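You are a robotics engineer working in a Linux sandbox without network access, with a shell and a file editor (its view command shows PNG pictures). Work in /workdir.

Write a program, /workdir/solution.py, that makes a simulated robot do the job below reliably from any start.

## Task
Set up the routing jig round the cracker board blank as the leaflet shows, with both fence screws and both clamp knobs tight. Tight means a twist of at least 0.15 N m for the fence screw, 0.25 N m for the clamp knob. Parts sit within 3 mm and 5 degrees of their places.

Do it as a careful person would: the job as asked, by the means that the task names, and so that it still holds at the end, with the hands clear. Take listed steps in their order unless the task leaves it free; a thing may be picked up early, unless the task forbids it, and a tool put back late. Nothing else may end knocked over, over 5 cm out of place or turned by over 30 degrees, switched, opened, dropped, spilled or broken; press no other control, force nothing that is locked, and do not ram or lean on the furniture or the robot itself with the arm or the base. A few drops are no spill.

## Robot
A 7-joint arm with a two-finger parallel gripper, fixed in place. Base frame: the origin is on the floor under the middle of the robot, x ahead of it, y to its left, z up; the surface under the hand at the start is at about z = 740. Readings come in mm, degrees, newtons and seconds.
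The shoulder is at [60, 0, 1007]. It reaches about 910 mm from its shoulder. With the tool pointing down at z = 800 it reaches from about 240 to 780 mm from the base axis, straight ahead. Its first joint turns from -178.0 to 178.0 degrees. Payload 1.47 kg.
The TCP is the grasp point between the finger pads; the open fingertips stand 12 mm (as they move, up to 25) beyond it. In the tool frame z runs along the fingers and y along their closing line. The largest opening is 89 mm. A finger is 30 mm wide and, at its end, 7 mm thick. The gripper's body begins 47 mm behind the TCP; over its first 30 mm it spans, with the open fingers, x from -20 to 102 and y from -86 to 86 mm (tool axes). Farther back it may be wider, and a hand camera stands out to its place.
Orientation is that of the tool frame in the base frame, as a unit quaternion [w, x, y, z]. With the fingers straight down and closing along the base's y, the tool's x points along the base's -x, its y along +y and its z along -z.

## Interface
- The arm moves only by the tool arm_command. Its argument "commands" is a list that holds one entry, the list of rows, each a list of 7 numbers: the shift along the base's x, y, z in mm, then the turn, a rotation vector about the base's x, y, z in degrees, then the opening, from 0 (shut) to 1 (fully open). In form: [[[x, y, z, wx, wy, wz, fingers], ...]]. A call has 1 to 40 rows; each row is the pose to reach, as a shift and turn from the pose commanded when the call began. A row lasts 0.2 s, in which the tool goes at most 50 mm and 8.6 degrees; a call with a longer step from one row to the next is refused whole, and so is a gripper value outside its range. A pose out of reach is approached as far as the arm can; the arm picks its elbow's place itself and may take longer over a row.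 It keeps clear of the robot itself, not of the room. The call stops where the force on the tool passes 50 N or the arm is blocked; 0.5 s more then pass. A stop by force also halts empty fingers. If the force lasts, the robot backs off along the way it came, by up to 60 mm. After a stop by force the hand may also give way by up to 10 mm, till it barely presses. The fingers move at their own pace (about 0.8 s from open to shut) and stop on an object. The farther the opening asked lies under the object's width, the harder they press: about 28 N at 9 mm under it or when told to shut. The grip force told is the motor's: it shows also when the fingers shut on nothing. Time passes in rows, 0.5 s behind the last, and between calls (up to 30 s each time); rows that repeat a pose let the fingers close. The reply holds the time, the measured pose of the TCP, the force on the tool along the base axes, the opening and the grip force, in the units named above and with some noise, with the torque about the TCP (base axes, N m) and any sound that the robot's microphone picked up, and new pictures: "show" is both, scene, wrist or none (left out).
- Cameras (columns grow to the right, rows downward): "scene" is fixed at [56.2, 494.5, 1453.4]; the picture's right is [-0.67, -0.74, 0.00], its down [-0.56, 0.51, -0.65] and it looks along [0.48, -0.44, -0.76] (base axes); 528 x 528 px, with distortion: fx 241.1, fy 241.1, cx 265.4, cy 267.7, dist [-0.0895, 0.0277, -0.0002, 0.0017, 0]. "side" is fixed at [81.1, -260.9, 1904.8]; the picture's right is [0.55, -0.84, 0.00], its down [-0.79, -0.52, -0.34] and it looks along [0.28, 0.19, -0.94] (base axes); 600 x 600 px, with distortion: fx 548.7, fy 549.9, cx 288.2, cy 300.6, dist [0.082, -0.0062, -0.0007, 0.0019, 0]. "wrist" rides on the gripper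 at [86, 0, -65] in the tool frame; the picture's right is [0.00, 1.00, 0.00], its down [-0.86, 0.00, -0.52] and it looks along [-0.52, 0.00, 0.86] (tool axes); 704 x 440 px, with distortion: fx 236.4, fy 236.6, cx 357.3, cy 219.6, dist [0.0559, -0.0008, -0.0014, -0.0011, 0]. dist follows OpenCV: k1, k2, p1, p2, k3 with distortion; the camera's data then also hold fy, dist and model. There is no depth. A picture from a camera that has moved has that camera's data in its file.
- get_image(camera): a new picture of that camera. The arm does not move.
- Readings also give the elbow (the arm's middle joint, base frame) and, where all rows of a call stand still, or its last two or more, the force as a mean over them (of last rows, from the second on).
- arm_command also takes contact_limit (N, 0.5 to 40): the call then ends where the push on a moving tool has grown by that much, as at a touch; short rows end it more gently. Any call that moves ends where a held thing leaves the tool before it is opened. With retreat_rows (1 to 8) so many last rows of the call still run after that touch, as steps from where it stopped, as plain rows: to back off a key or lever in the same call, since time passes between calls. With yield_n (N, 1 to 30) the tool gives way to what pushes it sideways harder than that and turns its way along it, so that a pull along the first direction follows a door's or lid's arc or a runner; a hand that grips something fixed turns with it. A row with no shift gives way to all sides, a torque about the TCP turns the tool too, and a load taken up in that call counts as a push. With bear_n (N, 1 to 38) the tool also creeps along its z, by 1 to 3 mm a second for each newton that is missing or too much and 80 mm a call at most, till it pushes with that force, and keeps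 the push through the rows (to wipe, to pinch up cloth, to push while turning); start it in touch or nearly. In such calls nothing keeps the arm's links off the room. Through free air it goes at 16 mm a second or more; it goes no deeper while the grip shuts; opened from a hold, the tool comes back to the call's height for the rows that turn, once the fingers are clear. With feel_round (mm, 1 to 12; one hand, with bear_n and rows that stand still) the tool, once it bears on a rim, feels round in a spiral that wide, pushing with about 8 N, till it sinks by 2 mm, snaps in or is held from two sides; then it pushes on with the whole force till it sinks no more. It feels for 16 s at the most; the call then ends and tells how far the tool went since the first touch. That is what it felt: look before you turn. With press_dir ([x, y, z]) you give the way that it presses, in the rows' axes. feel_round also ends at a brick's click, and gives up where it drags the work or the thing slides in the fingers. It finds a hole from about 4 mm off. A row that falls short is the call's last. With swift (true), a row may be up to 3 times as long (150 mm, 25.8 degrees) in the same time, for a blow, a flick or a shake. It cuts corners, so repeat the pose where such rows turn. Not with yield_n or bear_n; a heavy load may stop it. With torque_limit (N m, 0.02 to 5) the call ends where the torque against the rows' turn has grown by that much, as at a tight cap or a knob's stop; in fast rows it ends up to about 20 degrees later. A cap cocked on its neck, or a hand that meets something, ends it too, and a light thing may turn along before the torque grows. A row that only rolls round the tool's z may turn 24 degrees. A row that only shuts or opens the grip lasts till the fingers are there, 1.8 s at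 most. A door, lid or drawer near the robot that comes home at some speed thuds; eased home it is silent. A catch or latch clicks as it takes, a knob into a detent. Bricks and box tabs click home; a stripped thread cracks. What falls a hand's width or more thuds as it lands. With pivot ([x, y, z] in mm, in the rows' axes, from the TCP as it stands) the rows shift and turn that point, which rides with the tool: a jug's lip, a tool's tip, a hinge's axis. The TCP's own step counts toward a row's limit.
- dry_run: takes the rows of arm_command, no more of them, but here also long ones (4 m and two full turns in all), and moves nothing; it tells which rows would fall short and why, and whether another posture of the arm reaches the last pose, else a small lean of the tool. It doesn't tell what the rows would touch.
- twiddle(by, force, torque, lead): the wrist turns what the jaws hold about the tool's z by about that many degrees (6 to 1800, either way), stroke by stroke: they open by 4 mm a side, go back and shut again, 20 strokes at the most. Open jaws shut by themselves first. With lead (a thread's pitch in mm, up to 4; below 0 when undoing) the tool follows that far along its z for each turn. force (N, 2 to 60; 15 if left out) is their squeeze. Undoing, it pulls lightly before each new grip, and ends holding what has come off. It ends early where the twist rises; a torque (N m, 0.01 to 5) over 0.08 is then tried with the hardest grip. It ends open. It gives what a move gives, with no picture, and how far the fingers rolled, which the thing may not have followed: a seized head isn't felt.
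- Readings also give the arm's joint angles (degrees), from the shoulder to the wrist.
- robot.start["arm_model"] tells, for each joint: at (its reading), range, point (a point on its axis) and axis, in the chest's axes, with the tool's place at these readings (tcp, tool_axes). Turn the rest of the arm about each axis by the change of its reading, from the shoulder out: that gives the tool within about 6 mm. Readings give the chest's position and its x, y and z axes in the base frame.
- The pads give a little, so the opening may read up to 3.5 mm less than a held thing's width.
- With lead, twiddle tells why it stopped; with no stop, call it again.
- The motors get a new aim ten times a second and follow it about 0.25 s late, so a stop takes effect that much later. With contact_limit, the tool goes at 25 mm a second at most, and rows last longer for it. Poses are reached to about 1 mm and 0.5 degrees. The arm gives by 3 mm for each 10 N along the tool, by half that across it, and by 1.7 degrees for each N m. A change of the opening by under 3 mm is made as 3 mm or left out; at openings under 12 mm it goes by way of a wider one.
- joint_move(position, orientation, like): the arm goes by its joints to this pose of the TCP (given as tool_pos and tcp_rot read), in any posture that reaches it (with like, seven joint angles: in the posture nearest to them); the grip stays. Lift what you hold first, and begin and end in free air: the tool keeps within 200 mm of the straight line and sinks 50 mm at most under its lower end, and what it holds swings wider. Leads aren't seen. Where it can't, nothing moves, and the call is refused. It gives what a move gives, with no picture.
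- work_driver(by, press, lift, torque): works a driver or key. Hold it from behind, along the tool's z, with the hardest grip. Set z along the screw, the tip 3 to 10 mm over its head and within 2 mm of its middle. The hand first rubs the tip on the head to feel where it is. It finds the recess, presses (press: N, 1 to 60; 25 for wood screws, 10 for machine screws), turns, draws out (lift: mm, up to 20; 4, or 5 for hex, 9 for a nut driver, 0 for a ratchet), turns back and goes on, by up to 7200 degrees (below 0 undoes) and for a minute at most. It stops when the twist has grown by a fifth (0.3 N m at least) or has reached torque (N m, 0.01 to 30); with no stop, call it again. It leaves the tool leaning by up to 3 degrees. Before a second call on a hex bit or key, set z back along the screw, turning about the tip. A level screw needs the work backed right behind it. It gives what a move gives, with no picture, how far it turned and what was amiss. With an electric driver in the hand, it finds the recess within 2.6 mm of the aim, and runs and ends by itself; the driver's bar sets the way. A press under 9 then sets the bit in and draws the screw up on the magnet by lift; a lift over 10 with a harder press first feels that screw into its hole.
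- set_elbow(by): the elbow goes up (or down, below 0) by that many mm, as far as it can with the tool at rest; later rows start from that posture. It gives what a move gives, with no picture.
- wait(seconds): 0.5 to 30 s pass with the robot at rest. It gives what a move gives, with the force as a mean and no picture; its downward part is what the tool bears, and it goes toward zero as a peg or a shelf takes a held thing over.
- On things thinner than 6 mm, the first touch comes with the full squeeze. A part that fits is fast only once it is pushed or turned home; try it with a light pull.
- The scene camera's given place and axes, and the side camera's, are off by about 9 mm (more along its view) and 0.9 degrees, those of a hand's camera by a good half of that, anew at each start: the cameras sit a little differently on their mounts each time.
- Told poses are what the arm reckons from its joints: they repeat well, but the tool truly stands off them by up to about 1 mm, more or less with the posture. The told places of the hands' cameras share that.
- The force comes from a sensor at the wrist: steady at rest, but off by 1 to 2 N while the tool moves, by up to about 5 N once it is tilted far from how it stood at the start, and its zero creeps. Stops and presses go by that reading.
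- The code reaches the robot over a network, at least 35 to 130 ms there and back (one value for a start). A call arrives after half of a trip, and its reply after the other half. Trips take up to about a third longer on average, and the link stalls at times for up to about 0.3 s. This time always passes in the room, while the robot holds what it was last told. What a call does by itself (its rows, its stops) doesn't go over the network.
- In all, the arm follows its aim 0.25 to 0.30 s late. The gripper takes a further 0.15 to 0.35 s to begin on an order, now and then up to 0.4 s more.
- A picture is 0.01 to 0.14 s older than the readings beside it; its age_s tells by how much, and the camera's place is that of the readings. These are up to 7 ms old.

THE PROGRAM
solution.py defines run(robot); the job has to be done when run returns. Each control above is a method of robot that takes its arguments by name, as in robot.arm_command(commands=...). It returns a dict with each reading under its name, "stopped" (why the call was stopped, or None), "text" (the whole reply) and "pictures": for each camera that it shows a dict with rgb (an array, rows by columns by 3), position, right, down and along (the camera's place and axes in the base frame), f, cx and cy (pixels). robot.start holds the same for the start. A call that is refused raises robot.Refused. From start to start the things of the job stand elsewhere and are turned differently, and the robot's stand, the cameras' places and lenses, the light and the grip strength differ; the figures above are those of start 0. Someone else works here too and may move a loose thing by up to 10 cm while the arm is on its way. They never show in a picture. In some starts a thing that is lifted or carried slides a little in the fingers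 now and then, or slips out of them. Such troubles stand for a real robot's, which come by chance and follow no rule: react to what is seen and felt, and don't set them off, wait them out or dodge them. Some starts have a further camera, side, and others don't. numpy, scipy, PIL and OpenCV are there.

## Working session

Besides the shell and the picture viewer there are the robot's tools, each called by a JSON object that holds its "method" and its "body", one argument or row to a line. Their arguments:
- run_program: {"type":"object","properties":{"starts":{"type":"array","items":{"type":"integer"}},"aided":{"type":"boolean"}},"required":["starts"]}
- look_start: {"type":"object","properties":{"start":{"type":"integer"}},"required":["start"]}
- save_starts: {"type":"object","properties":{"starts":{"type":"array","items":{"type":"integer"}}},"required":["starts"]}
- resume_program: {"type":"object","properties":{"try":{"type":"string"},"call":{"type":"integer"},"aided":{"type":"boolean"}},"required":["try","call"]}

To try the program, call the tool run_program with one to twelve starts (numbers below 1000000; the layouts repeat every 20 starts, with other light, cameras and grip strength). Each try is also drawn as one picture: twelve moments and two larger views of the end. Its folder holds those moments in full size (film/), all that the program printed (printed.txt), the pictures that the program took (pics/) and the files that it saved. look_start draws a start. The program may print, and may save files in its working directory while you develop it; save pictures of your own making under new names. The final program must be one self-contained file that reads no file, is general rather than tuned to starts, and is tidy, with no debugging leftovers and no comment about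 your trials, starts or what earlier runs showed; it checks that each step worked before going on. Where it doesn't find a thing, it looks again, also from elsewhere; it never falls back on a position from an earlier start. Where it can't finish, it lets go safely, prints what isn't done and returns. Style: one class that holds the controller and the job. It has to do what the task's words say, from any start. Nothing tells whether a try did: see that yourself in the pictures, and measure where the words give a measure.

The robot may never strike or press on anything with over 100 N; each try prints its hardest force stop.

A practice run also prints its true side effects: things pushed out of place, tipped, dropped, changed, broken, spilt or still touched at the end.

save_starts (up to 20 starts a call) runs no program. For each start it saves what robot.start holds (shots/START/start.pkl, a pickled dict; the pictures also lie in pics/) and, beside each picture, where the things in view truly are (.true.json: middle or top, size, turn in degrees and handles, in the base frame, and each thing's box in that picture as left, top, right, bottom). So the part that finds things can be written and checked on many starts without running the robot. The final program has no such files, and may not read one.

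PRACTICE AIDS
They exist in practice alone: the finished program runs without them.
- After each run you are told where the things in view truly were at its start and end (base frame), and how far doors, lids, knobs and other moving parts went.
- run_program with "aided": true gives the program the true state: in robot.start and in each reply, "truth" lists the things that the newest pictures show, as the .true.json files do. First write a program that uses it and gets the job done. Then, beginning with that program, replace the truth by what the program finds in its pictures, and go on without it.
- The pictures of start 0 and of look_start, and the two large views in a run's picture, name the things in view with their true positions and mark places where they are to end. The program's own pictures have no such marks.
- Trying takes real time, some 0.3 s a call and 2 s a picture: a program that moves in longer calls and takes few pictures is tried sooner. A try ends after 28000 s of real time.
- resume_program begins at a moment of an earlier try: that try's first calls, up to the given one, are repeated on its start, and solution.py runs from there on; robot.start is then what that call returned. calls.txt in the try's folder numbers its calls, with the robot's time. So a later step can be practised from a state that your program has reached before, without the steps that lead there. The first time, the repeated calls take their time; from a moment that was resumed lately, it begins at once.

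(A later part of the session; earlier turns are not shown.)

```bash
cd /workdir; sed -n 1,420p dev/jig.py
```

```text
"""Set up the routing jig round the cracker board blank, in the order of the leaflet.

The hand camera finds the jig's base by its holes and is calibrated on them. Each part is
proposed by its colour, measured by fitting the edges of its model in several views, taken
with a planned grip, felt into its seat and checked there by eye. Lengths are in mm and
angles in degrees. The jig's frame has its origin in the middle of the base's top, x along
the base and y away from the robot.
"""
import itertools
import re
from types import SimpleNamespace as Record

import cv2
import numpy as np
from scipy import ndimage
from scipy.optimize import least_squares
from scipy.spatial.transform import Rotation


def disc(radius, x=0, y=0, lobes=0):
    """An outline as (x, y, half length, half width, corner radius, height of six lobes)."""
    return x, y, radius, radius, radius, lobes


def slab(length, width, corner=0, x=0, y=0):
    return x, y, length / 2, width / 2, corner, 0


def turn(axis, angle):
    return Rotation.from_euler(axis, angle, degrees=True).as_matrix()


def rotvec(matrix):
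    return Rotation.from_matrix(matrix).as_rotvec(degrees=True)


def rotation(vector):
    return Rotation.from_rotvec(vector, degrees=True).as_matrix()


def angle_between(first, second):
    return np.linalg.norm(rotvec(first @ second.T))


def wrap(angle, period=360):
    return (angle + period / 2) % period - period / 2


def bearing(vector):
    return np.degrees(np.arctan2(vector[1], vector[0]))


def slope(vector):
    """The angle of a unit vector from the vertical."""
    return np.degrees(np.arccos(np.clip(vector[2], -1, 1)))


def ramp(value, zero, one):
    return np.clip((value - zero) / (one - zero), 0, 1)


def sample(image, pixels, mode=cv2.INTER_LINEAR):
    values = cv2.remap(image, pixels.astype(np.float32), None, mode, borderMode=cv2.BORDER_REPLICATE)
    return values.astype(np.float32)


UP = np.array([0.0, 0.0, 1.0])
DOWNWARD = np.diag([1.0, -1.0, -1.0])
FULL_OPENING = 89.0
THREAD_PITCH = 1.25
KEY_LENGTH = 87.0  # from the middle of the hex key's handle to its tip

BASE_HOLES = np.array([(-210, -15, 0), (210, -15, 0), (-148.5, -15, 0), (-90, -55.5, 0),
                       (90, -55.5, 0), (-45, 57, 0), (45, 57, 0)], float)
BASE_HOLE_RADII = (5.4, 5.4, 5.4, 5.4, 5.4, 7.0, 7.0)
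# The heights of the table, the parts boards, the base, the blank and the seated template.
LEVELS = (-20, -11, 0, 20, 32)

# A shape is a stack of layers: (bottom, top, outline, holes...). Parts are gripped by the first.
SHAPES = {
    "fence": [(-10, 10, slab(210, 52, 2), disc(4.5, -85, -12), disc(4.5, 85, -12),
               disc(4.5, -45, 13.5), disc(4.5, 45, 13.5))],
    "blank": [(-10, 10, slab(280, 64, 1))],
    "template": [(-6, 6, slab(280, 113, 5), slab(220, 42, 14, 0, -5.5),
                  disc(4.5, -85, 41), disc(4.5, 85, 41))],
    "bar": [(-8, 8, slab(104, 28, 5), disc(4.4))],
    "knob": [(-1, 13, disc(19.1, lobes=3.3), disc(4.3)), (-13, -1, disc(10.7), disc(4.3))],
    "post": [(-9.5, 22.5, disc(11)), (-22.5, -9.5, disc(5))],
    "peg": [(-1, 14, disc(7.7)), (-14, -1, disc(5))],
    "screw": [(9, 17, disc(6.3)), (-17, 9, disc(3.6))],
    "socket": [(-6.5, 6.5, disc(11), disc(5))],
    "key": [(-9, 9, slab(76, 20, 4)), (-KEY_LENGTH, -9, disc(3.2))],
    "key holder": [(0, 41, disc(11), disc(5))],
    "spacers": [(-18, -6, slab(280, 113))],
    "leaflet foot": [(0, 2, slab(420, 24))],
    "leaflet": [(0, 305, slab(440, 160, 0, 0, 75))],
    "base": [(-20, 0, slab(464, 190, 10), *(disc(5.4, x, y) for x, y, _ in BASE_HOLES))],
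    "fittings": [(0, 66, disc(4, -176, -15)), (0, 66, disc(4, 176, -15)), (0, 35, disc(4, -85, 31.5)),
                 (0, 35, disc(4, 85, 31.5)), (0, 20, slab(18, 50, 0, 149.5, -15))],
    "table": [(-60, -20, slab(3000, 3000))],
    "beside the table": [(-60, 170, slab(400, 2000, 0, -835, 0))],
}

# What is looked for: its colour, how many there are, the turn after which it looks the same
# (0 if it is round), the tilts at which it can rest, and the step of the search in yaw.
LOOKS = {
    "fence": Record(tint="red", count=1, period=360, rests=(0,), step=3),
    "blank": Record(tint="beech", count=1, period=180, rests=(0,), step=3),
    "template": Record(tint="ply", count=1, period=360, rests=(0,), step=3),
    "key": Record(tint="orange", count=1, period=180, rests=(0, 94), step=10),
    "bar": Record(tint="blue", count=2, period=180, rests=(0,), step=6),
    "knob": Record(tint="dark", count=2, period=60, rests=(0, 55, 90, 180), step=12),
    "post": Record(tint="white", count=2, period=0, rests=(0, 90, 180), step=15),
    "peg": Record(tint="brass", count=3, period=0, rests=(0, 90, 180), step=20),
    "screw": Record(tint="dark", count=2, period=0, rests=(0, 83), step=15),
    "socket": Record(tint="brown", count=7, period=0, rests=(0,), step=360),
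    "leaflet foot": Record(tint="paper", count=1, period=180, rests=(0,), step=3),
}
SCANNED = [kind for kind in LOOKS if kind != "leaflet foot"]
DOUBTFUL, SURE = 0.25, 0.42  # scores of a fit

# How a part is handled, in its own frame: the middle (y) and width of what is gripped, the
# height that the fingers must stay above once it rests in its seat, how far it travels from
# first meeting the seat to resting there, and how much of that it may fall when it is let go.
HANDLING = {
    "fence": Record(middle=0, width=52, ledge=-10, travel=35, fall=0),
    "screw": Record(middle=0, width=13, ledge=4, travel=21, fall=12),
    "peg": Record(middle=0, width=16, ledge=-1, travel=13, fall=8),
    "blank": Record(middle=0, width=64, ledge=10, travel=20, fall=13),
    "template": Record(middle=36, width=41, ledge=-6, travel=15, fall=6),
    "post": Record(middle=0, width=22, ledge=-9.5, travel=13, fall=8),
    "bar": Record(middle=0, width=28, ledge=-20, travel=34, fall=0),
    "knob": Record(middle=0, width=39, ledge=-20, travel=11, fall=0),
    "key": Record(middle=0, width=20, ledge=-40, travel=41, fall=0),
}
# Threaded parts: how far they sink while they are turned home, how far above their middle the
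# fingertips stay when they are home, and the twist to end on in N m.
THREADS = {"screw": Record(sink=5, tips=10.3, torque=0.26), "knob": Record(sink=7, tips=-4, torque=0.39)}

# The leaflet's steps: the kind of part and where the middle of each ends, in the jig's frame.
STEPS = [
    ("fence", [(0, 43.5, 10)]),
    ("screw", [(45, 57, 11), (-45, 57, 11)]),
    ("peg", [(-148.5, -15, 1), (-90, -55.5, 1), (90, -55.5, 1)]),
    ("blank", [(0, -15, 10)]),
    ("template", [(0, -9.5, 26)]),
    ("post", [(-210, -15, 9.5), (210, -15, 9.5)]),
    ("bar", [(-176, -15, 40), (176, -15, 40)]),
    ("knob", [(-176, -15, 61), (176, -15, 61)]),
]


def is_long(kind):
    return SHAPES[kind][0][2][2] > 60


class Stuck(Exception):
    """The job cannot go on."""


class JigSetter:
    """The controller of the arm and the job that it does."""

    def __init__(self, robot):
        self.robot = robot
        self.note(robot.start)
        self.opening = min(self.width / FULL_OPENING, 1.0)
        model, chest = robot.start["arm_model"], np.array(robot.start["chest position"])
        axes = np.array(model["axis"], float)
        self.arm = Record(at=np.array(model["at"]), range=np.array(model["range"]),
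                          points=np.array(model["point"]) + chest,
                          axes=axes / np.linalg.norm(axes, axis=1, keepdims=True),
                          tcp=np.array(model["tcp"]) + chest, R=np.array(model["tool_axes"]).T)
        self.shoulder = self.arm.points[1]
        self.mount = np.zeros(6)  # the hand camera's shift and turn from its told place
        self.cast = None          # the colour of the base, which other colours are judged by
        self.jig = None           # the base, whose pose is the jig's frame
        self.floors = []          # surfaces that things lie on
        self.things = []          # everything else that stands about
        self.held = None          # the part in the hand, posed in the tool's frame
        self.gripped = 0.0        # the opening at which the fingers closed on that part
        self.dead_ends = []       # sightings that a close look did not bear out
        self.bad_holds = []       # grips that did not bring their part to its goal
        self.key_aim = np.zeros(3)  # the offset at which the hex key last found a recess
        self.dice = np.random.default_rng(0)
        self.cache = {}

    # ------------------------------------------------------------------ shapes

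    @staticmethod
    def thing(kind, p, R, layers=None):
        return Record(kind=kind, p=np.array(p, float), R=R, layers=layers or SHAPES[kind],
                      seated=False, score=0.0, fresh=True)

    @staticmethod
    def outline_distance(outline, x, y):
        cx, cy, length, width, corner, lobes = outline
        u, v = abs(x - cx) - length + corner, abs(y - cy) - width + corner
        d = np.hypot(np.maximum(u, 0), np.maximum(v, 0)) + np.minimum(np.maximum(u, v), 0) - corner
        return d + lobes * np.cos(6 * np.arctan2(y, x)) if lobes else d

    def distance(self, thing, points):
        """The signed distance of points from a thing."""
        local = (points - thing.p) @ thing.R
        x, y, z = local[..., 0], local[..., 1], local[..., 2]
        nearest = np.inf
        for bottom, top, outline, *holes in thing.layers:
            side = self.outline_distance(outline, x, y)
            for hole in holes:
                side = np.maximum(side, -self.outline_distance(hole, x, y))
            face = np.maximum(bottom - z, z - top)
            outside = np.hypot(np.maximum(side, 0), np.maximum(face, 0))
            nearest = np.minimum(nearest, outside + np.minimum(np.maximum(side, face), 0))
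        return nearest

    def solid(self, kind):
        """Points that fill a part, in its own frame."""
        if ("solid", kind) not in self.cache:
            layers = SHAPES[kind]
            length, width = (layers[0][2][i] + layers[0][2][5] for i in (2, 3))
            step = np.clip(length / 30, 1, 2.5)
            spans = (-length, length), (-width, width), (layers[-1][0], layers[0][1])
            axes = [np.linspace(a, b, int((b - a) / step) + 2) for a, b in spans]
            grid = np.stack(np.meshgrid(*axes), -1).reshape(-1, 3)
            self.cache["solid", kind] = grid[self.distance(self.thing(kind, 0, np.eye(3)), grid) < 0.1]
        return self.cache["solid", kind]

    def contour(self, outline):
        """Evenly spaced points on an outline, and its outward normals at and between them."""
        rays = np.exp(1j * np.linspace(0, 2 * np.pi, 4000))
        middle = complex(*outline[:2])
        inner, outer = np.zeros(4000), np.full(4000, outline[2] + outline[3] + 5.0)
        for _ in range(18):
            radius = (inner + outer) / 2
            line = middle + radius * rays
            outside = self.outline_distance(outline, line.real, line.imag) > 0
            inner, outer = np.where(outside, inner, radius), np.where(outside, radius, outer)
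        run = np.r_[0, np.cumsum(abs(np.diff(line)))]
        count = int(run[-1] / np.clip(outline[2] / 25, 1, 3))

        def at(shift):
            return np.interp((np.arange(count) + shift) * run[-1] / count, run, line, period=run[-1])

        chords = [at(shift + 0.2) - at(shift - 0.2) for shift in (0, -0.5, 0.5)]
        return [np.c_[q.real, q.imag, np.zeros(count)] for q in [at(0)] + [-1j * c / abs(c) for c in chords]]

    def edges(self, kind):
        """A part's edge points: place, tangent, both faces' normals, is a rim, is a hole's."""
        if ("edges", kind) not in self.cache:
            rows = []
            for bottom, top, *outlines in SHAPES[kind]:
                for index, outline in enumerate(outlines):
                    points, normal, before, after = self.contour(outline)
                    one, hole = np.ones((len(points), 1)), index > 0
                    for z, face in ((bottom, -UP), (top, UP)):
                        rows.append(np.hstack([points + z * UP, np.cross(UP, normal), one * face,
                                               -normal if hole else normal, one, one * hole]))
                    for z in [] if hole else np.arange(bottom + 1, top - 0.5, np.clip(outline[2] / 25, 1, 3)):
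                        rows.append(np.hstack([points + z * UP, one * UP, before, after, 0 * one, 0 * one]))
            rows = np.vstack(rows)
            beside = rows[:, :3] + 0.3 * (rows[:, 6:9] + rows[:, 9:12])
            self.cache["edges", kind] = rows[self.distance(self.thing(kind, 0, np.eye(3)), beside) > 0.2]
        return self.cache["edges", kind]

    def underside(self, kind, R):
        """How far a part's lowest point lies under its middle."""
        return -(self.edges(kind)[:, :3] @ R[2]).min()

    @staticmethod
    def tip(width):
        """How far the fingertips stand beyond the TCP."""
        return np.sqrt(55 ** 2 - (width / 2 - 8.5) ** 2) - 30

    def finger_boxes(self, width):
        tip, half = self.tip(width), width / 2
        links = ((15, half, half + 7.5, tip - 20, tip), (15, half, half + 16, tip - 40, tip - 20),
                 (18, half, half + 33, tip - 67, tip - 40), (20, 0, half + 42, -95, -44))
        return [((-x, x), (side * y0, side * y1), (z0, z1)) for x, y0, y1, z0, z1 in links for side in (1, -1)]

    def hand(self, width):
        """Points on the hand in the tool's frame, each with the room that it should keep."""
        key = "hand", round(width)
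        if key not in self.cache:
            boxes = self.finger_boxes(round(width)) + [
                ((-22, 22), (-52, 52), (-77, -47)), ((-38, 38), (-52, 52), (-150, -77)),
                ((20, 103), (-25, 25), (-110, -47)), ((-50, 50), (-50, 50), (-300, -150))]
            steps = (4, 4, 6, 6, 9, 9, 9, 9, 9, 10, 9, 25)
            rooms = (0, 0, 1.5, 1.5, 4, 4, 4, 4, 4, 6, 6, 15)
            rows = []
            for box, step, room in zip(boxes, steps, rooms):
                axes = [np.linspace(a, b, int(abs(b - a) / step) + 2) for a, b in box]
                grid = np.stack(np.meshgrid(*axes), -1).reshape(-1, 3)
                skin = grid[(abs(grid[:, :, None] - np.array(box)) < 1e-6).any((1, 2))]
                rows.append(np.c_[skin, np.full(len(skin), room)])
            self.cache[key] = np.vstack(rows)
        return self.cache[key]

    def room(self, p, R, width, things, load=None):
        """The least spare room between the hand, with its load, and the things."""
        body = self.hand(width)
        if load is not None:
            points = load.p + self.solid(load.kind)[::7] @ load.R.T
            body = np.vstack([body, np.c_[points, np.zeros(len(points))]])
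        points, least = p + body[:, :3] @ R.T, 50.0
        middle = p - 60 * R[:, 2]
        for thing in things:
            if self.distance(thing, middle) < 260:
                least = min(least, (self.distance(thing, points) - body[:, 3]).min())
        return least

    def top(self, part):
        return part.p[2] + self.underside(part.kind, -part.R)

    def rise_over(self, part, p, R, width):
        """How far the hand has to rise from a pose to stand well clear above a part."""
        return max(self.top(part) + 22 - (p + self.hand(width)[:, :3] @ R.T)[:, 2].min(), 30)

    def on_jig(self, x, y, z=0.0):
        return self.jig.p + self.jig.R @ (x, y, z)

    # ------------------------------------------------------------------ the arm

    def note(self, reply):
        self.reply = reply
        self.p = np.array(reply["tool_pos"], float)
        self.R = Rotation.from_quat(np.roll(reply["tcp_rot"], -1)).as_matrix()
        self.joints = np.array(reply["joint angles"], float)
        self.width = reply["width"]
        self.force = np.array(reply["wrist_force"], float)
        return reply

    def forward(self, joints):
        """The tool's pose and Jacobian at these joint angles."""
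        turns = Rotation.from_rotvec(self.arm.axes * (joints - self.arm.at)[:, None], degrees=True)
        R, shift, axes, points = np.eye(3), np.zeros(3), [], []
        for axis, point, step in zip(self.arm.axes, self.arm.points, turns.as_matrix()):
            axes.append(R @ axis)
            points.append(R @ point + shift)
            shift, R = shift + R @ (point - step @ point), R @ step
        p, axes = R @ self.arm.tcp + shift, np.array(axes)
        return p, R @ self.arm.R, np.vstack([np.cross(axes, p - points).T, 200 * axes.T])

    @staticmethod
    def attitude(yaw, tilt):
        """The tool pointing down with its camera toward yaw; a tilt above 0 lowers the camera."""
        return turn("z", yaw) @ turn("y", tilt) @ DOWNWARD

    def wrist_turn(self, p, R):
        """The tool's yaw, counted from the direction in which the arm reaches out."""
        return wrap(bearing(R[:, 1]) + 90 - bearing(p - self.shoulder))

    def inverse(self, p, R):
        """The joint angles for a pose with the elbow up, or None if it is out of easy reach."""
        joints = np.array([bearing(p - self.shoulder), 0, 0, 110, 0, 70, -self.wrist_turn(p, R)])
        free = [0, 1, 3, 4, 5, 6]
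        for _ in range(15):
            at, axes, jacobian = self.forward(joints)
            error = np.r_[p - at, 200 * np.radians(rotvec(R @ axes.T))]
            if np.linalg.norm(error) < 0.5:
                low = self.arm.range[:, 0] + (10, 10, 0, 24, 10, 103, 20)
                high = self.arm.range[:, 1] - (10, 10, 0, 9, 10, 10, 20)
                return joints if ((low < joints) & (joints < high)).all() else None
            jacobian = jacobian[:, free]
            step = np.degrees(np.linalg.solve(jacobian.T @ jacobian + 25 * np.eye(6), jacobian.T @ error))
            joints[free] += step * min(1, 30 / abs(step).max())
        return None

    def follow(self, poses, **options):
        """Runs through poses, one to a row; tells whether the last one was reached."""
        size = 40 if "contact_limit" in options else 20
        for first in range(0, len(poses), size):
            part = poses[first:first + size]
            rows = [[float(n) for n in (*(p - self.p), *rotvec(R @ self.R.T), self.opening)] for p, R in part]
            self.note(self.robot.arm_command(commands=[rows], **options))
            if self.reply["stopped"] or np.linalg.norm(self.p - part[-1][0]) > 4:
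                return False
        return True

    def line(self, start, end, step):
        """Poses along a straight line, with the wrist turning the way that its joint allows."""
        (p0, R0), (p1, R1) = start, end
        yaw0, yaw1 = (bearing(p - self.shoulder) + self.wrist_turn(p, R) for p, R in (start, end))
        if np.linalg.norm(rotvec(R1 @ R0.T)) < 20:
            yaw1 = yaw0 + wrap(yaw1 - yaw0)
        rest = turn("z", -yaw0) @ R0
        lean = rotvec(turn("z", -yaw1) @ R1 @ rest.T)
        count = int(max(np.linalg.norm(p1 - p0) / step, np.hypot(yaw1 - yaw0, np.linalg.norm(lean)) / 7)) + 1
        return [(p0 + f * (p1 - p0), turn("z", yaw0 + f * (yaw1 - yaw0))
                 @ Rotation.from_rotvec(f * lean, degrees=True).as_matrix() @ rest)
                for f in np.arange(1, count + 1) / count]

    def glide(self, p, R=None, step=25.0, **options):
        return self.follow(self.line((self.p, self.R), (p, self.R if R is None else R), step), **options)

    def settle(self, p, R):
        """Goes to a nearby pose as exactly as the arm can."""
        for _ in range(4):
            if np.linalg.norm(self.p - p) < 0.3 and np.linalg.norm(rotvec(R @ self.R.T)) < 0.25:
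                break
            self.follow(self.line((self.p, self.R), (p, R), 15) + [(p, R)])

    def feel(self, p, R, force=4.0, step=1.5):
        """Creeps to a pose, or till it touches something; tells how far short it stopped."""
        self.glide(p, R, step, contact_limit=force)
        return np.linalg.norm(self.p - p)

    def grip(self, width):
        self.opening = float(np.clip(width / FULL_OPENING, 0, 1))
        self.follow([(self.p, self.R)] * 2)

    def overhead(self):
        """A pose high over the jig."""
        return self.on_jig(0, -60, 260), self.attitude(bearing(self.jig.p - self.shoulder), 0)

    def fly(self, p, R):
        """Goes to a pose by the joints, round or over what is in the way; tells whether it did."""
        if self.inverse(p, R) is None:
            return False
        things = self.things + self.floors
        need = min(12.0, self.room(self.p, self.R, self.width, things, self.held) - 2,
```

```bash
cd /workdir; sed -n 420,880p dev/jig.py
```

```text
        need = min(12.0, self.room(self.p, self.R, self.width, things, self.held) - 2,
                   self.room(p, R, self.width, things, self.held) - 2)

        def lifted(at, axes, lift):
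            inward = (self.shoulder - at) * (1, 1, 0)
            inward *= ramp(np.linalg.norm(inward), 420, 600) / 700
            return [(at + lift * (UP + inward), axes)] if lift else []

        def free(first, last):
            shares = np.linspace(0, 1, int(abs(last - first).max() / 3) + 2)
            poses = (self.forward(first + f * (last - first))[:2] for f in shares)
            return all(self.room(*pose, self.width, things, self.held) >= need for pose in poses)

        refusals = 0
        detours = [[]] if self.jig is None else [[], [self.overhead()]]
        lifts = (0, 0), (60, 0), (0, 60), (60, 60), (130, 130), (0, 130), (220, 220)
        for detour, (leave, arrive) in itertools.product(detours, lifts):
            poses = lifted(self.p, self.R, leave) + detour + lifted(p, R, arrive) + [(p, R)]
            postures = [self.inverse(*pose) for pose in poses]
            if any(joints is None for joints in postures) or not all(map(free, [self.joints] + postures, postures)):
                continue
            try:
                for (at, axes), joints in zip(poses, postures):
                    quaternion = np.roll(Rotation.from_matrix(axes).as_quat(), 1)
                    self.note(self.robot.joint_move(position=at.tolist(), orientation=quaternion.tolist(),
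                                                    like=joints.tolist()))
                    if self.reply["stopped"]:
                        return False
                return True
            except self.robot.Refused:
                refusals += 1
                if refusals > 3:
                    break
        return False

    def carry(self, p, R):
        """Takes the held part to a pose along straight lines, no higher than it has to."""
        things = self.things + self.floors
        start = self.p, self.R
        need = min(12.0, self.room(*start, self.width, things, self.held) - 1,
                   self.room(p, R, self.width, things, self.held) - 1)
        ends = [self.jig.R.T @ (at - self.jig.p) for at in (self.p, p)]
        for height, detour in itertools.product(np.arange(0, 200, 12) + max(self.p[2], p[2]), (False, True)):
            corners = [(np.r_[self.p[:2], height], self.R), (np.r_[p[:2], height], R), (p, R)]
            if detour:
                corners.insert(1, (np.r_[self.on_jig(0.8 * ends[0][0], -30)[:2], height], self.R))
            poses = sum((self.line(a, b, 30) for a, b in zip([start] + corners, corners)), [])
            if all(self.room(*pose, self.width, things, self.held) >= need for pose in poses) and all(
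                    np.linalg.norm(at - 247 * axes[:, 2] - self.shoulder) < 722 for at, axes in poses):
                if self.follow(poses):
                    return True
                break
        return self.holding() and self.fly(p, R)

    def holding(self):
        return self.held is not None and self.width > 0.6 * self.gripped

    # ------------------------------------------------------------------ pictures

    def snap(self):
        """A picture from the hand camera with what is needed to measure in it."""
        reply = self.note(self.robot.arm_command(commands=[[[0, 0, 0, 0, 0, 0, self.opening]]], show="wrist"))
        picture = reply["pictures"]["wrist"]
        view = Record(rgb=np.array(picture["rgb"], np.uint8), p=self.p, R=self.R, width=self.width,
                      told_eye=np.array(picture["position"], float),
                      told_axes=np.array([picture[axis] for axis in ("right", "down", "along")], float),
                      f=np.array([picture["f"], picture["fy"]]), centre=np.array([picture["cx"], picture["cy"]]),
                      dist=np.array(picture["dist"], float))
        self.aim(view)
        if self.cast is not None:
            self.prepare(view)
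        return view

    def aim(self, view):
        view.eye = view.told_eye + self.mount[:3] @ view.told_axes
        view.axes = Rotation.from_rotvec(self.mount[3:], degrees=True).as_matrix() @ view.told_axes

    @staticmethod
    def project(view, points):
        local = (points - view.eye) @ view.axes.T
        flat = np.clip(local[..., :2] / np.maximum(local[..., 2:], 1e-3), -2.2, 2.2)
        x, y = flat[..., 0], flat[..., 1]
        k1, k2, p1, p2, k3 = view.dist
        r2 = x * x + y * y
        gain = 1 + r2 * (k1 + r2 * (k2 + r2 * k3))
        return np.stack([x * gain + 2 * p1 * x * y + p2 * (r2 + 2 * x * x),
                         y * gain + 2 * p2 * x * y + p1 * (r2 + 2 * y * y)], -1) * view.f + view.centre

    @staticmethod
    def in_picture(view, pixels):
        return ((pixels > 4) & (pixels < np.array(view.rgb.shape[1::-1]) - 5)).all(-1)

    @staticmethod
    def plane(middle, R, half_length, half_width, cell):
        x, y = np.meshgrid(np.arange(-half_length, half_length + 1e-6, cell),
                           np.arange(-half_width, half_width + 1e-6, cell))
        return middle + np.stack([x, y, 0 * x], -1) @ R.T

    def prepare(self, view):
        """Adds the colour maps to a view, and the mask of what the fingers leave open."""
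        rgb = view.rgb.astype(np.float32)
        logs = np.log(cv2.GaussianBlur(rgb, (0, 0), 0.7) + 6)
        red, blue = (logs[..., i] - logs[..., 1] - cast for i, cast in zip((0, 2), self.cast.tolist()))

        def near(r, b, zero, one):
            return ramp(np.hypot(red - r, blue - b), zero, one)

        def spread(image):
            small = cv2.resize(image, None, fx=0.25, fy=0.25, interpolation=cv2.INTER_AREA)
            return cv2.resize(cv2.GaussianBlur(small, (0, 0), 7), image.shape[::-1])

        green, wood, grey = near(-0.18, 0.14, 0.08, 0.04), near(0.05, -0.07, 0.15, 0.09), near(-0.12, 0.22, 0.24, 0.14)
        ground = np.maximum(green, wood) + 1e-3
        light = logs[..., 1] - spread(logs[..., 1] * ground) / spread(ground)
        gleam = ramp(light, 0.1, 0.25) * ramp(blue + 2 * red, -0.15, -0.25) * ramp(blue, 0.12, 0.05)
        tints = {
            "green": green,
            "paper": grey,
            "dark": grey * ramp(light, -0.3, -0.55),
            "white": grey * ramp(light, -0.4, -0.2) * ramp(red, -0.24, -0.19)
            * np.maximum(ramp(red + blue, -0.01, 0.05), ramp(light, 0.12, 0.25)),
            "blue": ramp(blue - red, 0.45, 0.62),
            "red": ramp(red + 0.6 * blue, 0.42, 0.52),
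            "brass": np.maximum(ramp(blue + 1.2 * red, -0.15, -0.3), gleam) * ramp(red, 0.45, 0.35),
            "beech": near(0.23, -0.1, 0.13, 0.07),
            "ply": wood * ramp(light, -0.3, -0.1),
            "brown": near(0.17, -0.2, 0.25, 0.15) * ramp(light, -0.05, -0.25),
            "orange": ramp(red, 0.16, 0.26) * ramp(light, -0.9, -0.6),
        }
        view.tints = {name: np.uint8(255 * tint + 0.5) for name, tint in tints.items()}
        view.smooth = np.uint16(64 * cv2.GaussianBlur(rgb, (0, 0), 0.6))
        mask = np.zeros(view.rgb.shape[:2], np.uint8)
        mask[1:-25, 1:-1] = 1
        for box in self.finger_boxes(view.width):
            corners = self.project(view, view.p + np.array(list(itertools.product(*box))) @ view.R.T)
            cv2.fillConvexPoly(mask, cv2.convexHull(corners.round().astype(np.int32)), 0)
        view.open = cv2.erode(mask, np.ones((5, 5)))

    def view_pose(self, target, yaw, tilt, distance, raised=0.0):
        """The tool's pose that shows a target at a distance, raised above the picture's middle."""
        R = self.attitude(yaw, tilt)
        sight = R @ turn("y", raised - 31) @ UP
        return Record(p=target - distance * sight - R @ (86, 0, -65), R=R, sight=sight, distance=distance)

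    def look_at(self, target, count, wide=False, ignore=None):
        """Pictures of a place from directions that tell its position well."""
        self.grip(0)
        distances = (230, 270, 320) if wide else (170, 205, 250, 310)
        options, out = [], bearing(target - self.shoulder)
        screens = [thing for thing in self.things if thing is not ignore]
        for yaw, tilt, raised in itertools.product(range(-120, 121, 30), (0, -20, -40), (4, 22)):
            for distance in distances:
                pose = self.view_pose(target, out + yaw, tilt, distance, raised)
                if pose.p[2] > self.jig.p[2] + 85 and self.room(pose.p, pose.R, 0, self.things) > 14:
                    pose.joints = self.inverse(pose.p, pose.R)
                    ray = target - np.arange(25, 140, 5)[:, None] * pose.sight
                    hidden = any(self.distance(thing, ray).min() < 6 for thing in screens)
                    pose.weight = (0.1 if hidden else 1.0) * (1 + tilt / 150 - raised / 100) * (200 / distance) ** 2
                    options += [] if pose.joints is None else [pose]
                    break

        def doubt(poses):
            known = sum(pose.weight * (np.eye(3) - np.outer(pose.sight, pose.sight)) for pose in poses)
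            return np.trace(np.linalg.inv(known + 0.02 * np.eye(3)))

        def way(pose):
            return abs(pose.joints - self.joints).max()

        views, taken = [], []
        while options and len(views) < count:
            chosen = []
            while len(chosen) < min(count - len(views), len(options)):
                chosen.append(min((pose for pose in options if not any(pose is c for c in chosen)),
                                  key=lambda pose: doubt(taken + chosen + [pose]) * (1 + way(pose) / 2000)))
            pose = min(chosen, key=way)
            options = [other for other in options if other is not pose]
            if self.fly(pose.p, pose.R):
                taken.append(pose)
                views.append(self.snap())
        return views

    # ------------------------------------------------------------------ the base

    def dark_spots(self, view, grid):
        """How much each cell of a 2 mm grid looks like a hole."""
        pixels = self.project(view, grid)
        grey = cv2.GaussianBlur(np.log(sample(view.rgb.mean(2), pixels) + 8), (0, 0), 0.8)
        spots = cv2.morphologyEx(grey, cv2.MORPH_BLACKHAT, cv2.getStructuringElement(cv2.MORPH_ELLIPSE, (11, 11)))
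        return cv2.GaussianBlur(spots * self.in_picture(view, pixels), (0, 0), 1.2)

    def match_base(self, view, height):
        """How many of the base's holes a view shows in their pattern, and the base's pose."""
        grid = self.plane(np.r_[view.eye[:2], height], np.eye(3), 520, 520, 2)
        dark = self.dark_spots(view, grid)
        peaks = (dark == ndimage.maximum_filter(dark, 9)) & (dark > 0.25)
        spots = grid[peaks][np.argsort(-dark[peaks])[:150]] @ (1, 1j, 0)
        holes, best = BASE_HOLES @ (1, 1j, 0), (0.0, None)
        for a, b in ((3, 4), (0, 1), (2, 4)):
            turns = (spots[None] - spots[:, None]) / (holes[b] - holes[a])
            for i, j in np.argwhere(abs(abs(turns) - 1) < 0.07):
                middle = spots[i] - turns[i, j] * holes[a]
                misses = abs((middle + turns[i, j] * holes)[:, None] - spots).min(1)
                count = np.exp(-(misses / 5) ** 2).sum()
                if count > best[0]:
                    R = turn("z", np.angle(turns[i, j], deg=True))
                    best = count, self.thing("base", (middle.real, middle.imag, height), R)
        return best

    def find_base(self):
        """Looks down on the table from high up till the base shows."""
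        self.grip(0)
        height, out = self.shoulder[2] - 247, bearing(self.p - self.shoulder)
        best = 0.0, None
        for reach, side in itertools.product((340, 460), sorted((-15, 15, 45, -45), key=lambda a: abs(a - out))):
            p = self.shoulder + turn("z", side) @ (reach, 0, 75)
            if self.fly(p, self.attitude(side, -25)):
                best = max(best, self.match_base(self.snap(), height), key=lambda match: match[0])
            if best[0] > 6.2:
                break
        if best[0] < 5.2:
            raise Stuck("the jig's base was not found")
        self.place_base(best[1])

    def place_base(self, base):
        self.jig = base
        self.floors = [base, self.thing("table", base.p, base.R)]
        self.things = [self.thing(kind, base.p, base.R) for kind in ("fittings", "beside the table")]

    def hole_pixel(self, view, middle, radius, search):
        """Where a hole of the base, expected about there, lies in a view; None if it is unclear."""
        grid = self.plane(middle, np.eye(3), search + 10, search + 10, 0.5)
        pixels = self.project(view, grid)
        if not self.in_picture(view, pixels).all():
            return None
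        grey = np.float32(view.rgb[..., 2] if radius > 6 else view.rgb.mean(2))
        patch = np.log(sample(grey, pixels) + 8)
        blob = (cv2.GaussianBlur(patch, (0, 0), 6) - cv2.GaussianBlur(patch, (0, 0), 12))[20:-20, 20:-20]
        middle = grid[20:-20, 20:-20].reshape(-1, 3)[blob.argmin()].copy()
        angles = np.linspace(0, 2 * np.pi, 48, endpoint=False)
        spokes = np.c_[np.cos(angles), np.sin(angles), 0 * angles]
        for span in (3, 1.5, 1.5):
            radii = radius + np.arange(-span, span, 0.1)
            profiles = sample(grey, self.project(view, middle + spokes[:, None] * radii[:, None]), cv2.INTER_CUBIC)
            rim = radii[ndimage.gaussian_filter1d(profiles, 4, axis=1, order=1, mode="nearest").argmax(1)]
            fit = least_squares(lambda x: x[2] + spokes[:, :2] @ x[:2] - rim, [0, 0, radius],
                                loss="cauchy", f_scale=0.2)
            middle[:2] += fit.x[:2]
        sharp = np.percentile(abs(fit.fun), 80) < 0.4 and abs(fit.x[2] - radius) < 1
        return self.project(view, middle) if sharp else None

    def pattern_shift(self, view):
        """By how much the base's holes appear displaced in a view."""
        dark = np.minimum(self.dark_spots(view, self.plane(self.jig.p, self.jig.R, 260, 110, 2)), 0.7)
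        votes = sum(dark[round(35 + y / 2):, round(110 + x / 2):][:41, :41] for x, y, _ in BASE_HOLES)
        row, column = np.unravel_index(ndimage.gaussian_filter(votes, 1).argmax(), votes.shape)
        return self.jig.R @ (2 * column - 40, 2 * row - 40, 0)

    def calibrate(self):
        """Measures the base's pose and the camera's mount together, on the base's holes."""
        views, away = [], bearing(self.jig.R[:, 1])
        for x, yaw, tilt in ((-90, -110, 0), (110, -80, 18), (-100, -50, -30), (0, -25, 15), (0, 0, -15),
                             (100, 50, -30), (0, 70, -40), (-110, 80, 18), (90, 110, 0)):
            pose = self.view_pose(self.on_jig(x, -15), away + yaw, tilt, 250, 5)
            if self.fly(pose.p, pose.R):
                views.append(self.snap())

        def holes(x):
            return x[6:9] + BASE_HOLES @ turn("z", x[9]).T

        def misses(x):
            self.mount = x[:6]
            for view in views:
                self.aim(view)
            places = holes(x)
            return np.ravel([self.project(view, places[i]) - pixel for view, i, pixel in seen])

        x = np.r_[self.mount, self.jig.p, bearing(self.jig.R[:, 0])]
        for search in (5, 2):
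            seen = [(view, i, self.hole_pixel(view, hole, BASE_HOLE_RADII[i], search)) for view in views
                    for i, hole in enumerate(holes(x) + (self.pattern_shift(view) if search > 2 else 0))]
            seen = [entry for entry in seen if entry[2] is not None]
            if len(seen) < 12:
                raise Stuck("the base's holes were not seen well enough")
            x = least_squares(misses, x, loss="soft_l1", f_scale=0.3).x
            error = np.median(abs(misses(x)))
        if error > 0.6:
            raise Stuck("the hand camera could not be calibrated")
        self.place_base(self.thing("base", x[6:9], turn("z", x[9])))
        colours = []
        for view in views:
            pixels = self.project(view, self.plane(self.jig.p, self.jig.R, 130, 40, 10))
            colours.append(sample(view.rgb, pixels)[self.in_picture(view, pixels) & (pixels[..., 1] < 250)])
        colours = np.vstack(colours)
        logs = np.log(colours[colours[:, 0] <= max(235, np.percentile(colours[:, 0], 10))] + 6)
        self.cast = np.median(logs[:, ::2] - logs[:, 1:2], 0)
        for view in views:
            self.prepare(view)
        return views

    # ------------------------------------------------------------------ finding parts

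    def tint_map(self, views, tint, grid):
        """How much of a colour the views agree on at each point of a grid."""
        total = weight = 0
        for view in views:
            pixels = self.project(view, grid)
            share = sample(view.open, pixels) * ramp(np.linalg.norm(grid - view.eye, axis=-1), 650, 350)
            total, weight = total + share * sample(view.tints[tint], pixels) / 255, weight + share
        return (total / np.maximum(weight, 1)).astype(np.float32)

    def stencils(self, kind, tilt, cell):
        """For each yaw of a resting part: its turn, and a filter that answers to its footprint."""
        if ("stencils", kind, tilt) not in self.cache:
            look, found = LOOKS[kind], []
            period = 360 if tilt % 180 else look.period or look.step
            for yaw in np.arange(0, period, look.step):
                R = turn("z", yaw) @ turn("x" if kind == "key" else "y", tilt)
                cells = (self.solid(kind) @ R[:2].T / cell).round().astype(int)
                half = abs(cells).max(0) + 4
                mask = np.zeros(2 * half[::-1] + 1, np.float32)
                mask[cells[:, 1] + half[1], cells[:, 0] + half[0]] = 1
                ring = cv2.dilate(mask, cv2.getStructuringElement(cv2.MORPH_ELLIPSE, (7, 7))) - mask
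                found.append((R, mask / mask.sum() - 0.8 * ring / ring.sum()))
            self.cache["stencils", kind, tilt] = found
        return self.cache["stencils", kind, tilt]

    def propose(self, kind, views, middle, span, levels):
        """Rough poses of a kind of part that rests on one of the levels, within a span of a place."""
        length = SHAPES[kind][0][2][2]
        cell, rim = (3.0 if length > 30 else 1.5), max(length, 25) + 12
        grid = self.plane(middle * (1, 1, 0), self.jig.R, span[0] + rim, span[1] + rim, cell)
        maps, guesses = {}, []
        for tilt in LOOKS[kind].rests:
            stencils = self.stencils(kind, tilt, cell)
            lift = self.underside(kind, stencils[0][0])
            bulk = stencils[0][0][2, 2] * np.mean(SHAPES[kind][0][:2])
            best, choice = np.zeros(grid.shape[:2]), np.zeros(grid.shape[:2] + (2,))
            for level in LEVELS[1:2] if kind in ("key", "socket") and tilt == 0 else levels:
                height = 3 * round((self.jig.p[2] + level + lift + bulk) / 3)
                if height not in maps:
                    maps[height] = self.tint_map(views, LOOKS[kind].tint, grid + height * UP)
                for index, (_, stencil) in enumerate(stencils if maps[height].max() > 0.3 else []):
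                    answer = cv2.filter2D(maps[height], -1, stencil, borderType=cv2.BORDER_CONSTANT)
                    choice[answer > best] = index, self.jig.p[2] + level + lift
                    best = np.maximum(best, answer)
            within = (abs((grid - middle) @ self.jig.R)[..., :2] <= span).all(-1)
            peaks = np.argwhere((best == ndimage.maximum_filter(best, 7)) & (best > 0.22) & within)
            for row, column in peaks[np.argsort(-best[tuple(peaks.T)])][:2 * LOOKS[kind].count + 2]:
                index, height = choice[row, column]
                guesses.append(self.thing(kind, grid[row, column] + height * UP, self.jig.R @ stencils[int(index)][0]))
        if LOOKS[kind].period == 360:
            guesses += [self.thing(kind, guess.p, turn("z", 180) @ guess.R) for guess in guesses]
        return guesses

    def visible_edges(self, part, view, screens):
        """The edge points of a part that a view shows, and which of them are its silhouette."""
        edges = self.edges(part.kind)
        points = part.p + edges[:, :3] @ part.R.T
        sight = view.eye - points
        sight /= np.linalg.norm(sight, axis=1, keepdims=True)
        first, second = (((edges[:, i:i + 3] @ part.R.T) * sight).sum(1) > 0 for i in (6, 9))
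        silhouette = first != second
        keep = np.nonzero(silhouette | (first & (edges[:, 12] > 0)))[0]
        keep = keep[sample(view.open, self.project(view, points[keep])[None])[0] > 0]
        rays = points[keep, None] + sight[keep, None] * np.geomspace(1, 110, 18)[:, None]
        clear = np.ones(len(keep), bool)
        for thing in [part] + screens if len(keep) else []:
            clear &= self.distance(thing, rays).min(1) > -0.25
        return edges[keep[clear]], silhouette[keep[clear]]

    def probe_edges(self, part, view, edges, silhouette, reach):
        """Seeks each edge point's edge in the picture, across it and within about reach."""
        points = part.p + edges[:, :3] @ part.R.T
        pixel = np.linalg.norm(view.eye - points, axis=1) / view.f[0]
        across = np.cross(view.eye - points, edges[:, 3:6] @ part.R.T)
        outward = (across * ((edges[:, 6:9] + edges[:, 9:12]) @ part.R.T)).sum(1)
        across *= (np.where(outward < 0, -1, 1) / (np.linalg.norm(across, axis=1) + 1e-9))[:, None]
        half = int(2 * reach / pixel.mean()) + 7
        steps = np.arange(-half, half + 1) / 2
        start = self.project(view, points)
        lines = start[:, None] + (self.project(view, points + across * pixel[:, None]) - start)[:, None] * steps[:, None]
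        colour = sample(view.smooth, lines, cv2.INTER_CUBIC) / 64
        tint = sample(view.tints[LOOKS[part.kind].tint], lines) / 255
        strength = np.linalg.norm(colour[:, 4:-2] - colour[:, 2:-4], axis=2) / (colour[:, 3:-3].mean(2) + 60)
        outer = silhouette & (edges[:, 13] == 0)
        merit = np.sqrt(strength) * np.where(outer[:, None], np.clip(0.4 + tint[:, :-6] - tint[:, 6:], 0.05, 1), 0.5)
        merit *= np.exp(-0.5 * (steps[3:-3] * pixel[:, None] / reach) ** 2)
        peak = (strength[:, 1:-1] >= strength[:, :-2]) & (strength[:, 1:-1] > strength[:, 2:])
        row, best = np.arange(len(points)), (merit[:, 1:-1] * peak).argmax(1)
        a, b, c = (strength[row, best + i] for i in range(3))
        offset = steps[best + 4] + 0.25 * np.clip((a - c) / np.minimum(a - 2 * b + c, -1e-6), -1, 1)
        trust = ramp(b, 0.015, 0.06) * peak[row, best]
        return points, across, offset * pixel, trust, pixel, tint[:, half - 5], silhouette

    def refine(self, guess, views, reaches=(5, 4, 3, 2, 1.5, 1.2), slack=(8, 8, 8, 12, 12, 12), frame=None):
        """Fits a part's edges to the views; slack is how far it may shift and turn in a frame."""
        part = self.thing(guess.kind, guess.p, guess.R)
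        extent = SHAPES[part.kind][0][2][2] + 70
        screens = [thing for thing in self.things + self.floors
                   if thing is not guess and self.distance(thing, part.p) < extent]
        axes = np.kron(np.eye(2), np.eye(3) if frame is None else frame)
        stiffness = axes @ np.diag(1 / np.r_[slack[:3], np.radians(slack[3:])] ** 2) @ axes.T
        for index, reach in enumerate(reaches):
            if index % 2 == 0:
                seen = [(view, *self.visible_edges(part, view, screens)) for view in views]
                seen = [entry for entry in seen if entry[2].sum() > 8]
            if not seen:
                return part
            found = zip(*(self.probe_edges(part, *entry, reach) for entry in seen))
            points, across, offset, trust, pixel, tint, silhouette = map(np.concatenate, found)
            lever = np.c_[across, np.cross(points - part.p, across)]
            drift = np.r_[part.p - guess.p, np.radians(rotvec(part.R @ guess.R.T))]
            step = np.zeros(6)
            for _ in range(4):
                weight = trust / pixel ** 2 / (1 + ((offset - lever @ step) / (0.35 * reach)) ** 2)
                step = np.linalg.solve(lever.T @ (lever * weight[:, None]) + stiffness,
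                                       lever.T @ (weight * offset) - stiffness @ drift)
            part.p, part.R = part.p + step[:3], Rotation.from_rotvec(step[3:]).as_matrix() @ part.R
        agreement = trust * np.exp(-((offset - lever @ step) / (0.4 + 0.6 * pixel)) ** 2)
        shown = ramp(silhouette.sum() * 1.0 / len(views), 5, 25)
        part.score = agreement[silhouette].mean() * np.sqrt(tint[silhouette].mean()) * shown
        return part

    @staticmethod
    def at_rest(part):
        """The nearest turn in which a part can rest on level ground."""
        tilt, hinge = slope(part.R[:, 2]), np.cross(UP, part.R[:, 2]) + 1e-9
        rest = min(LOOKS[part.kind].rests, key=lambda angle: abs(angle - tilt))
        return rotation((rest - tilt) * hinge / np.linalg.norm(hinge)) @ part.R

    def measure(self, guess, views):
        """Fits a thing freely, and then as resting on a level surface if it nearly does."""
        free = self.refine(guess, views)
        R = self.at_rest(free)
        if free.score < DOUBTFUL or angle_between(R, free.R) > (2.3 if is_long(free.kind) else 16):
            return free
        rise = min(self.jig.p[2] + np.array(LEVELS) + self.underside(free.kind, R) - free.p[2], key=abs)
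        level = abs(rise) < 4
        rested = self.refine(self.thing(free.kind, free.p + level * rise * UP, R), views, (2, 1.5, 1.2),
                             (8, 8, 0.02 if level else 8, 0.02, 0.02, 12))
        return rested if rested.score > (0.75 if level else 0.9) * free.score else free

    def overlaps(self, part, other):
        if part.kind == other.kind and np.linalg.norm(part.p - other.p) < 14:
            return True
        points = part.p + self.solid(part.kind)[::11] @ part.R.T
        return (self.distance(other, points) < (-1 if other.kind in LOOKS else -3)).mean() > 0.12

    @staticmethod
    def merit(thing):
        """Which of two overlapping fits is believed: a knob's lobes look like screws."""
        return thing.score + 0.4 * (thing.kind == "knob" and thing.score > 0.35)

    def scan(self, views, middle, span, kinds):
        """Brings what is known of the loose things within a span of a place up to date."""
        seated = [thing.kind for thing in self.things if thing.seated]
        levels = LEVELS[:3 + ("fence" in seated) + ("template" in seated)]
        for kind in kinds:
            count = LOOKS[kind].count - seated.count(kind)
            if count == 0:
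                continue
```

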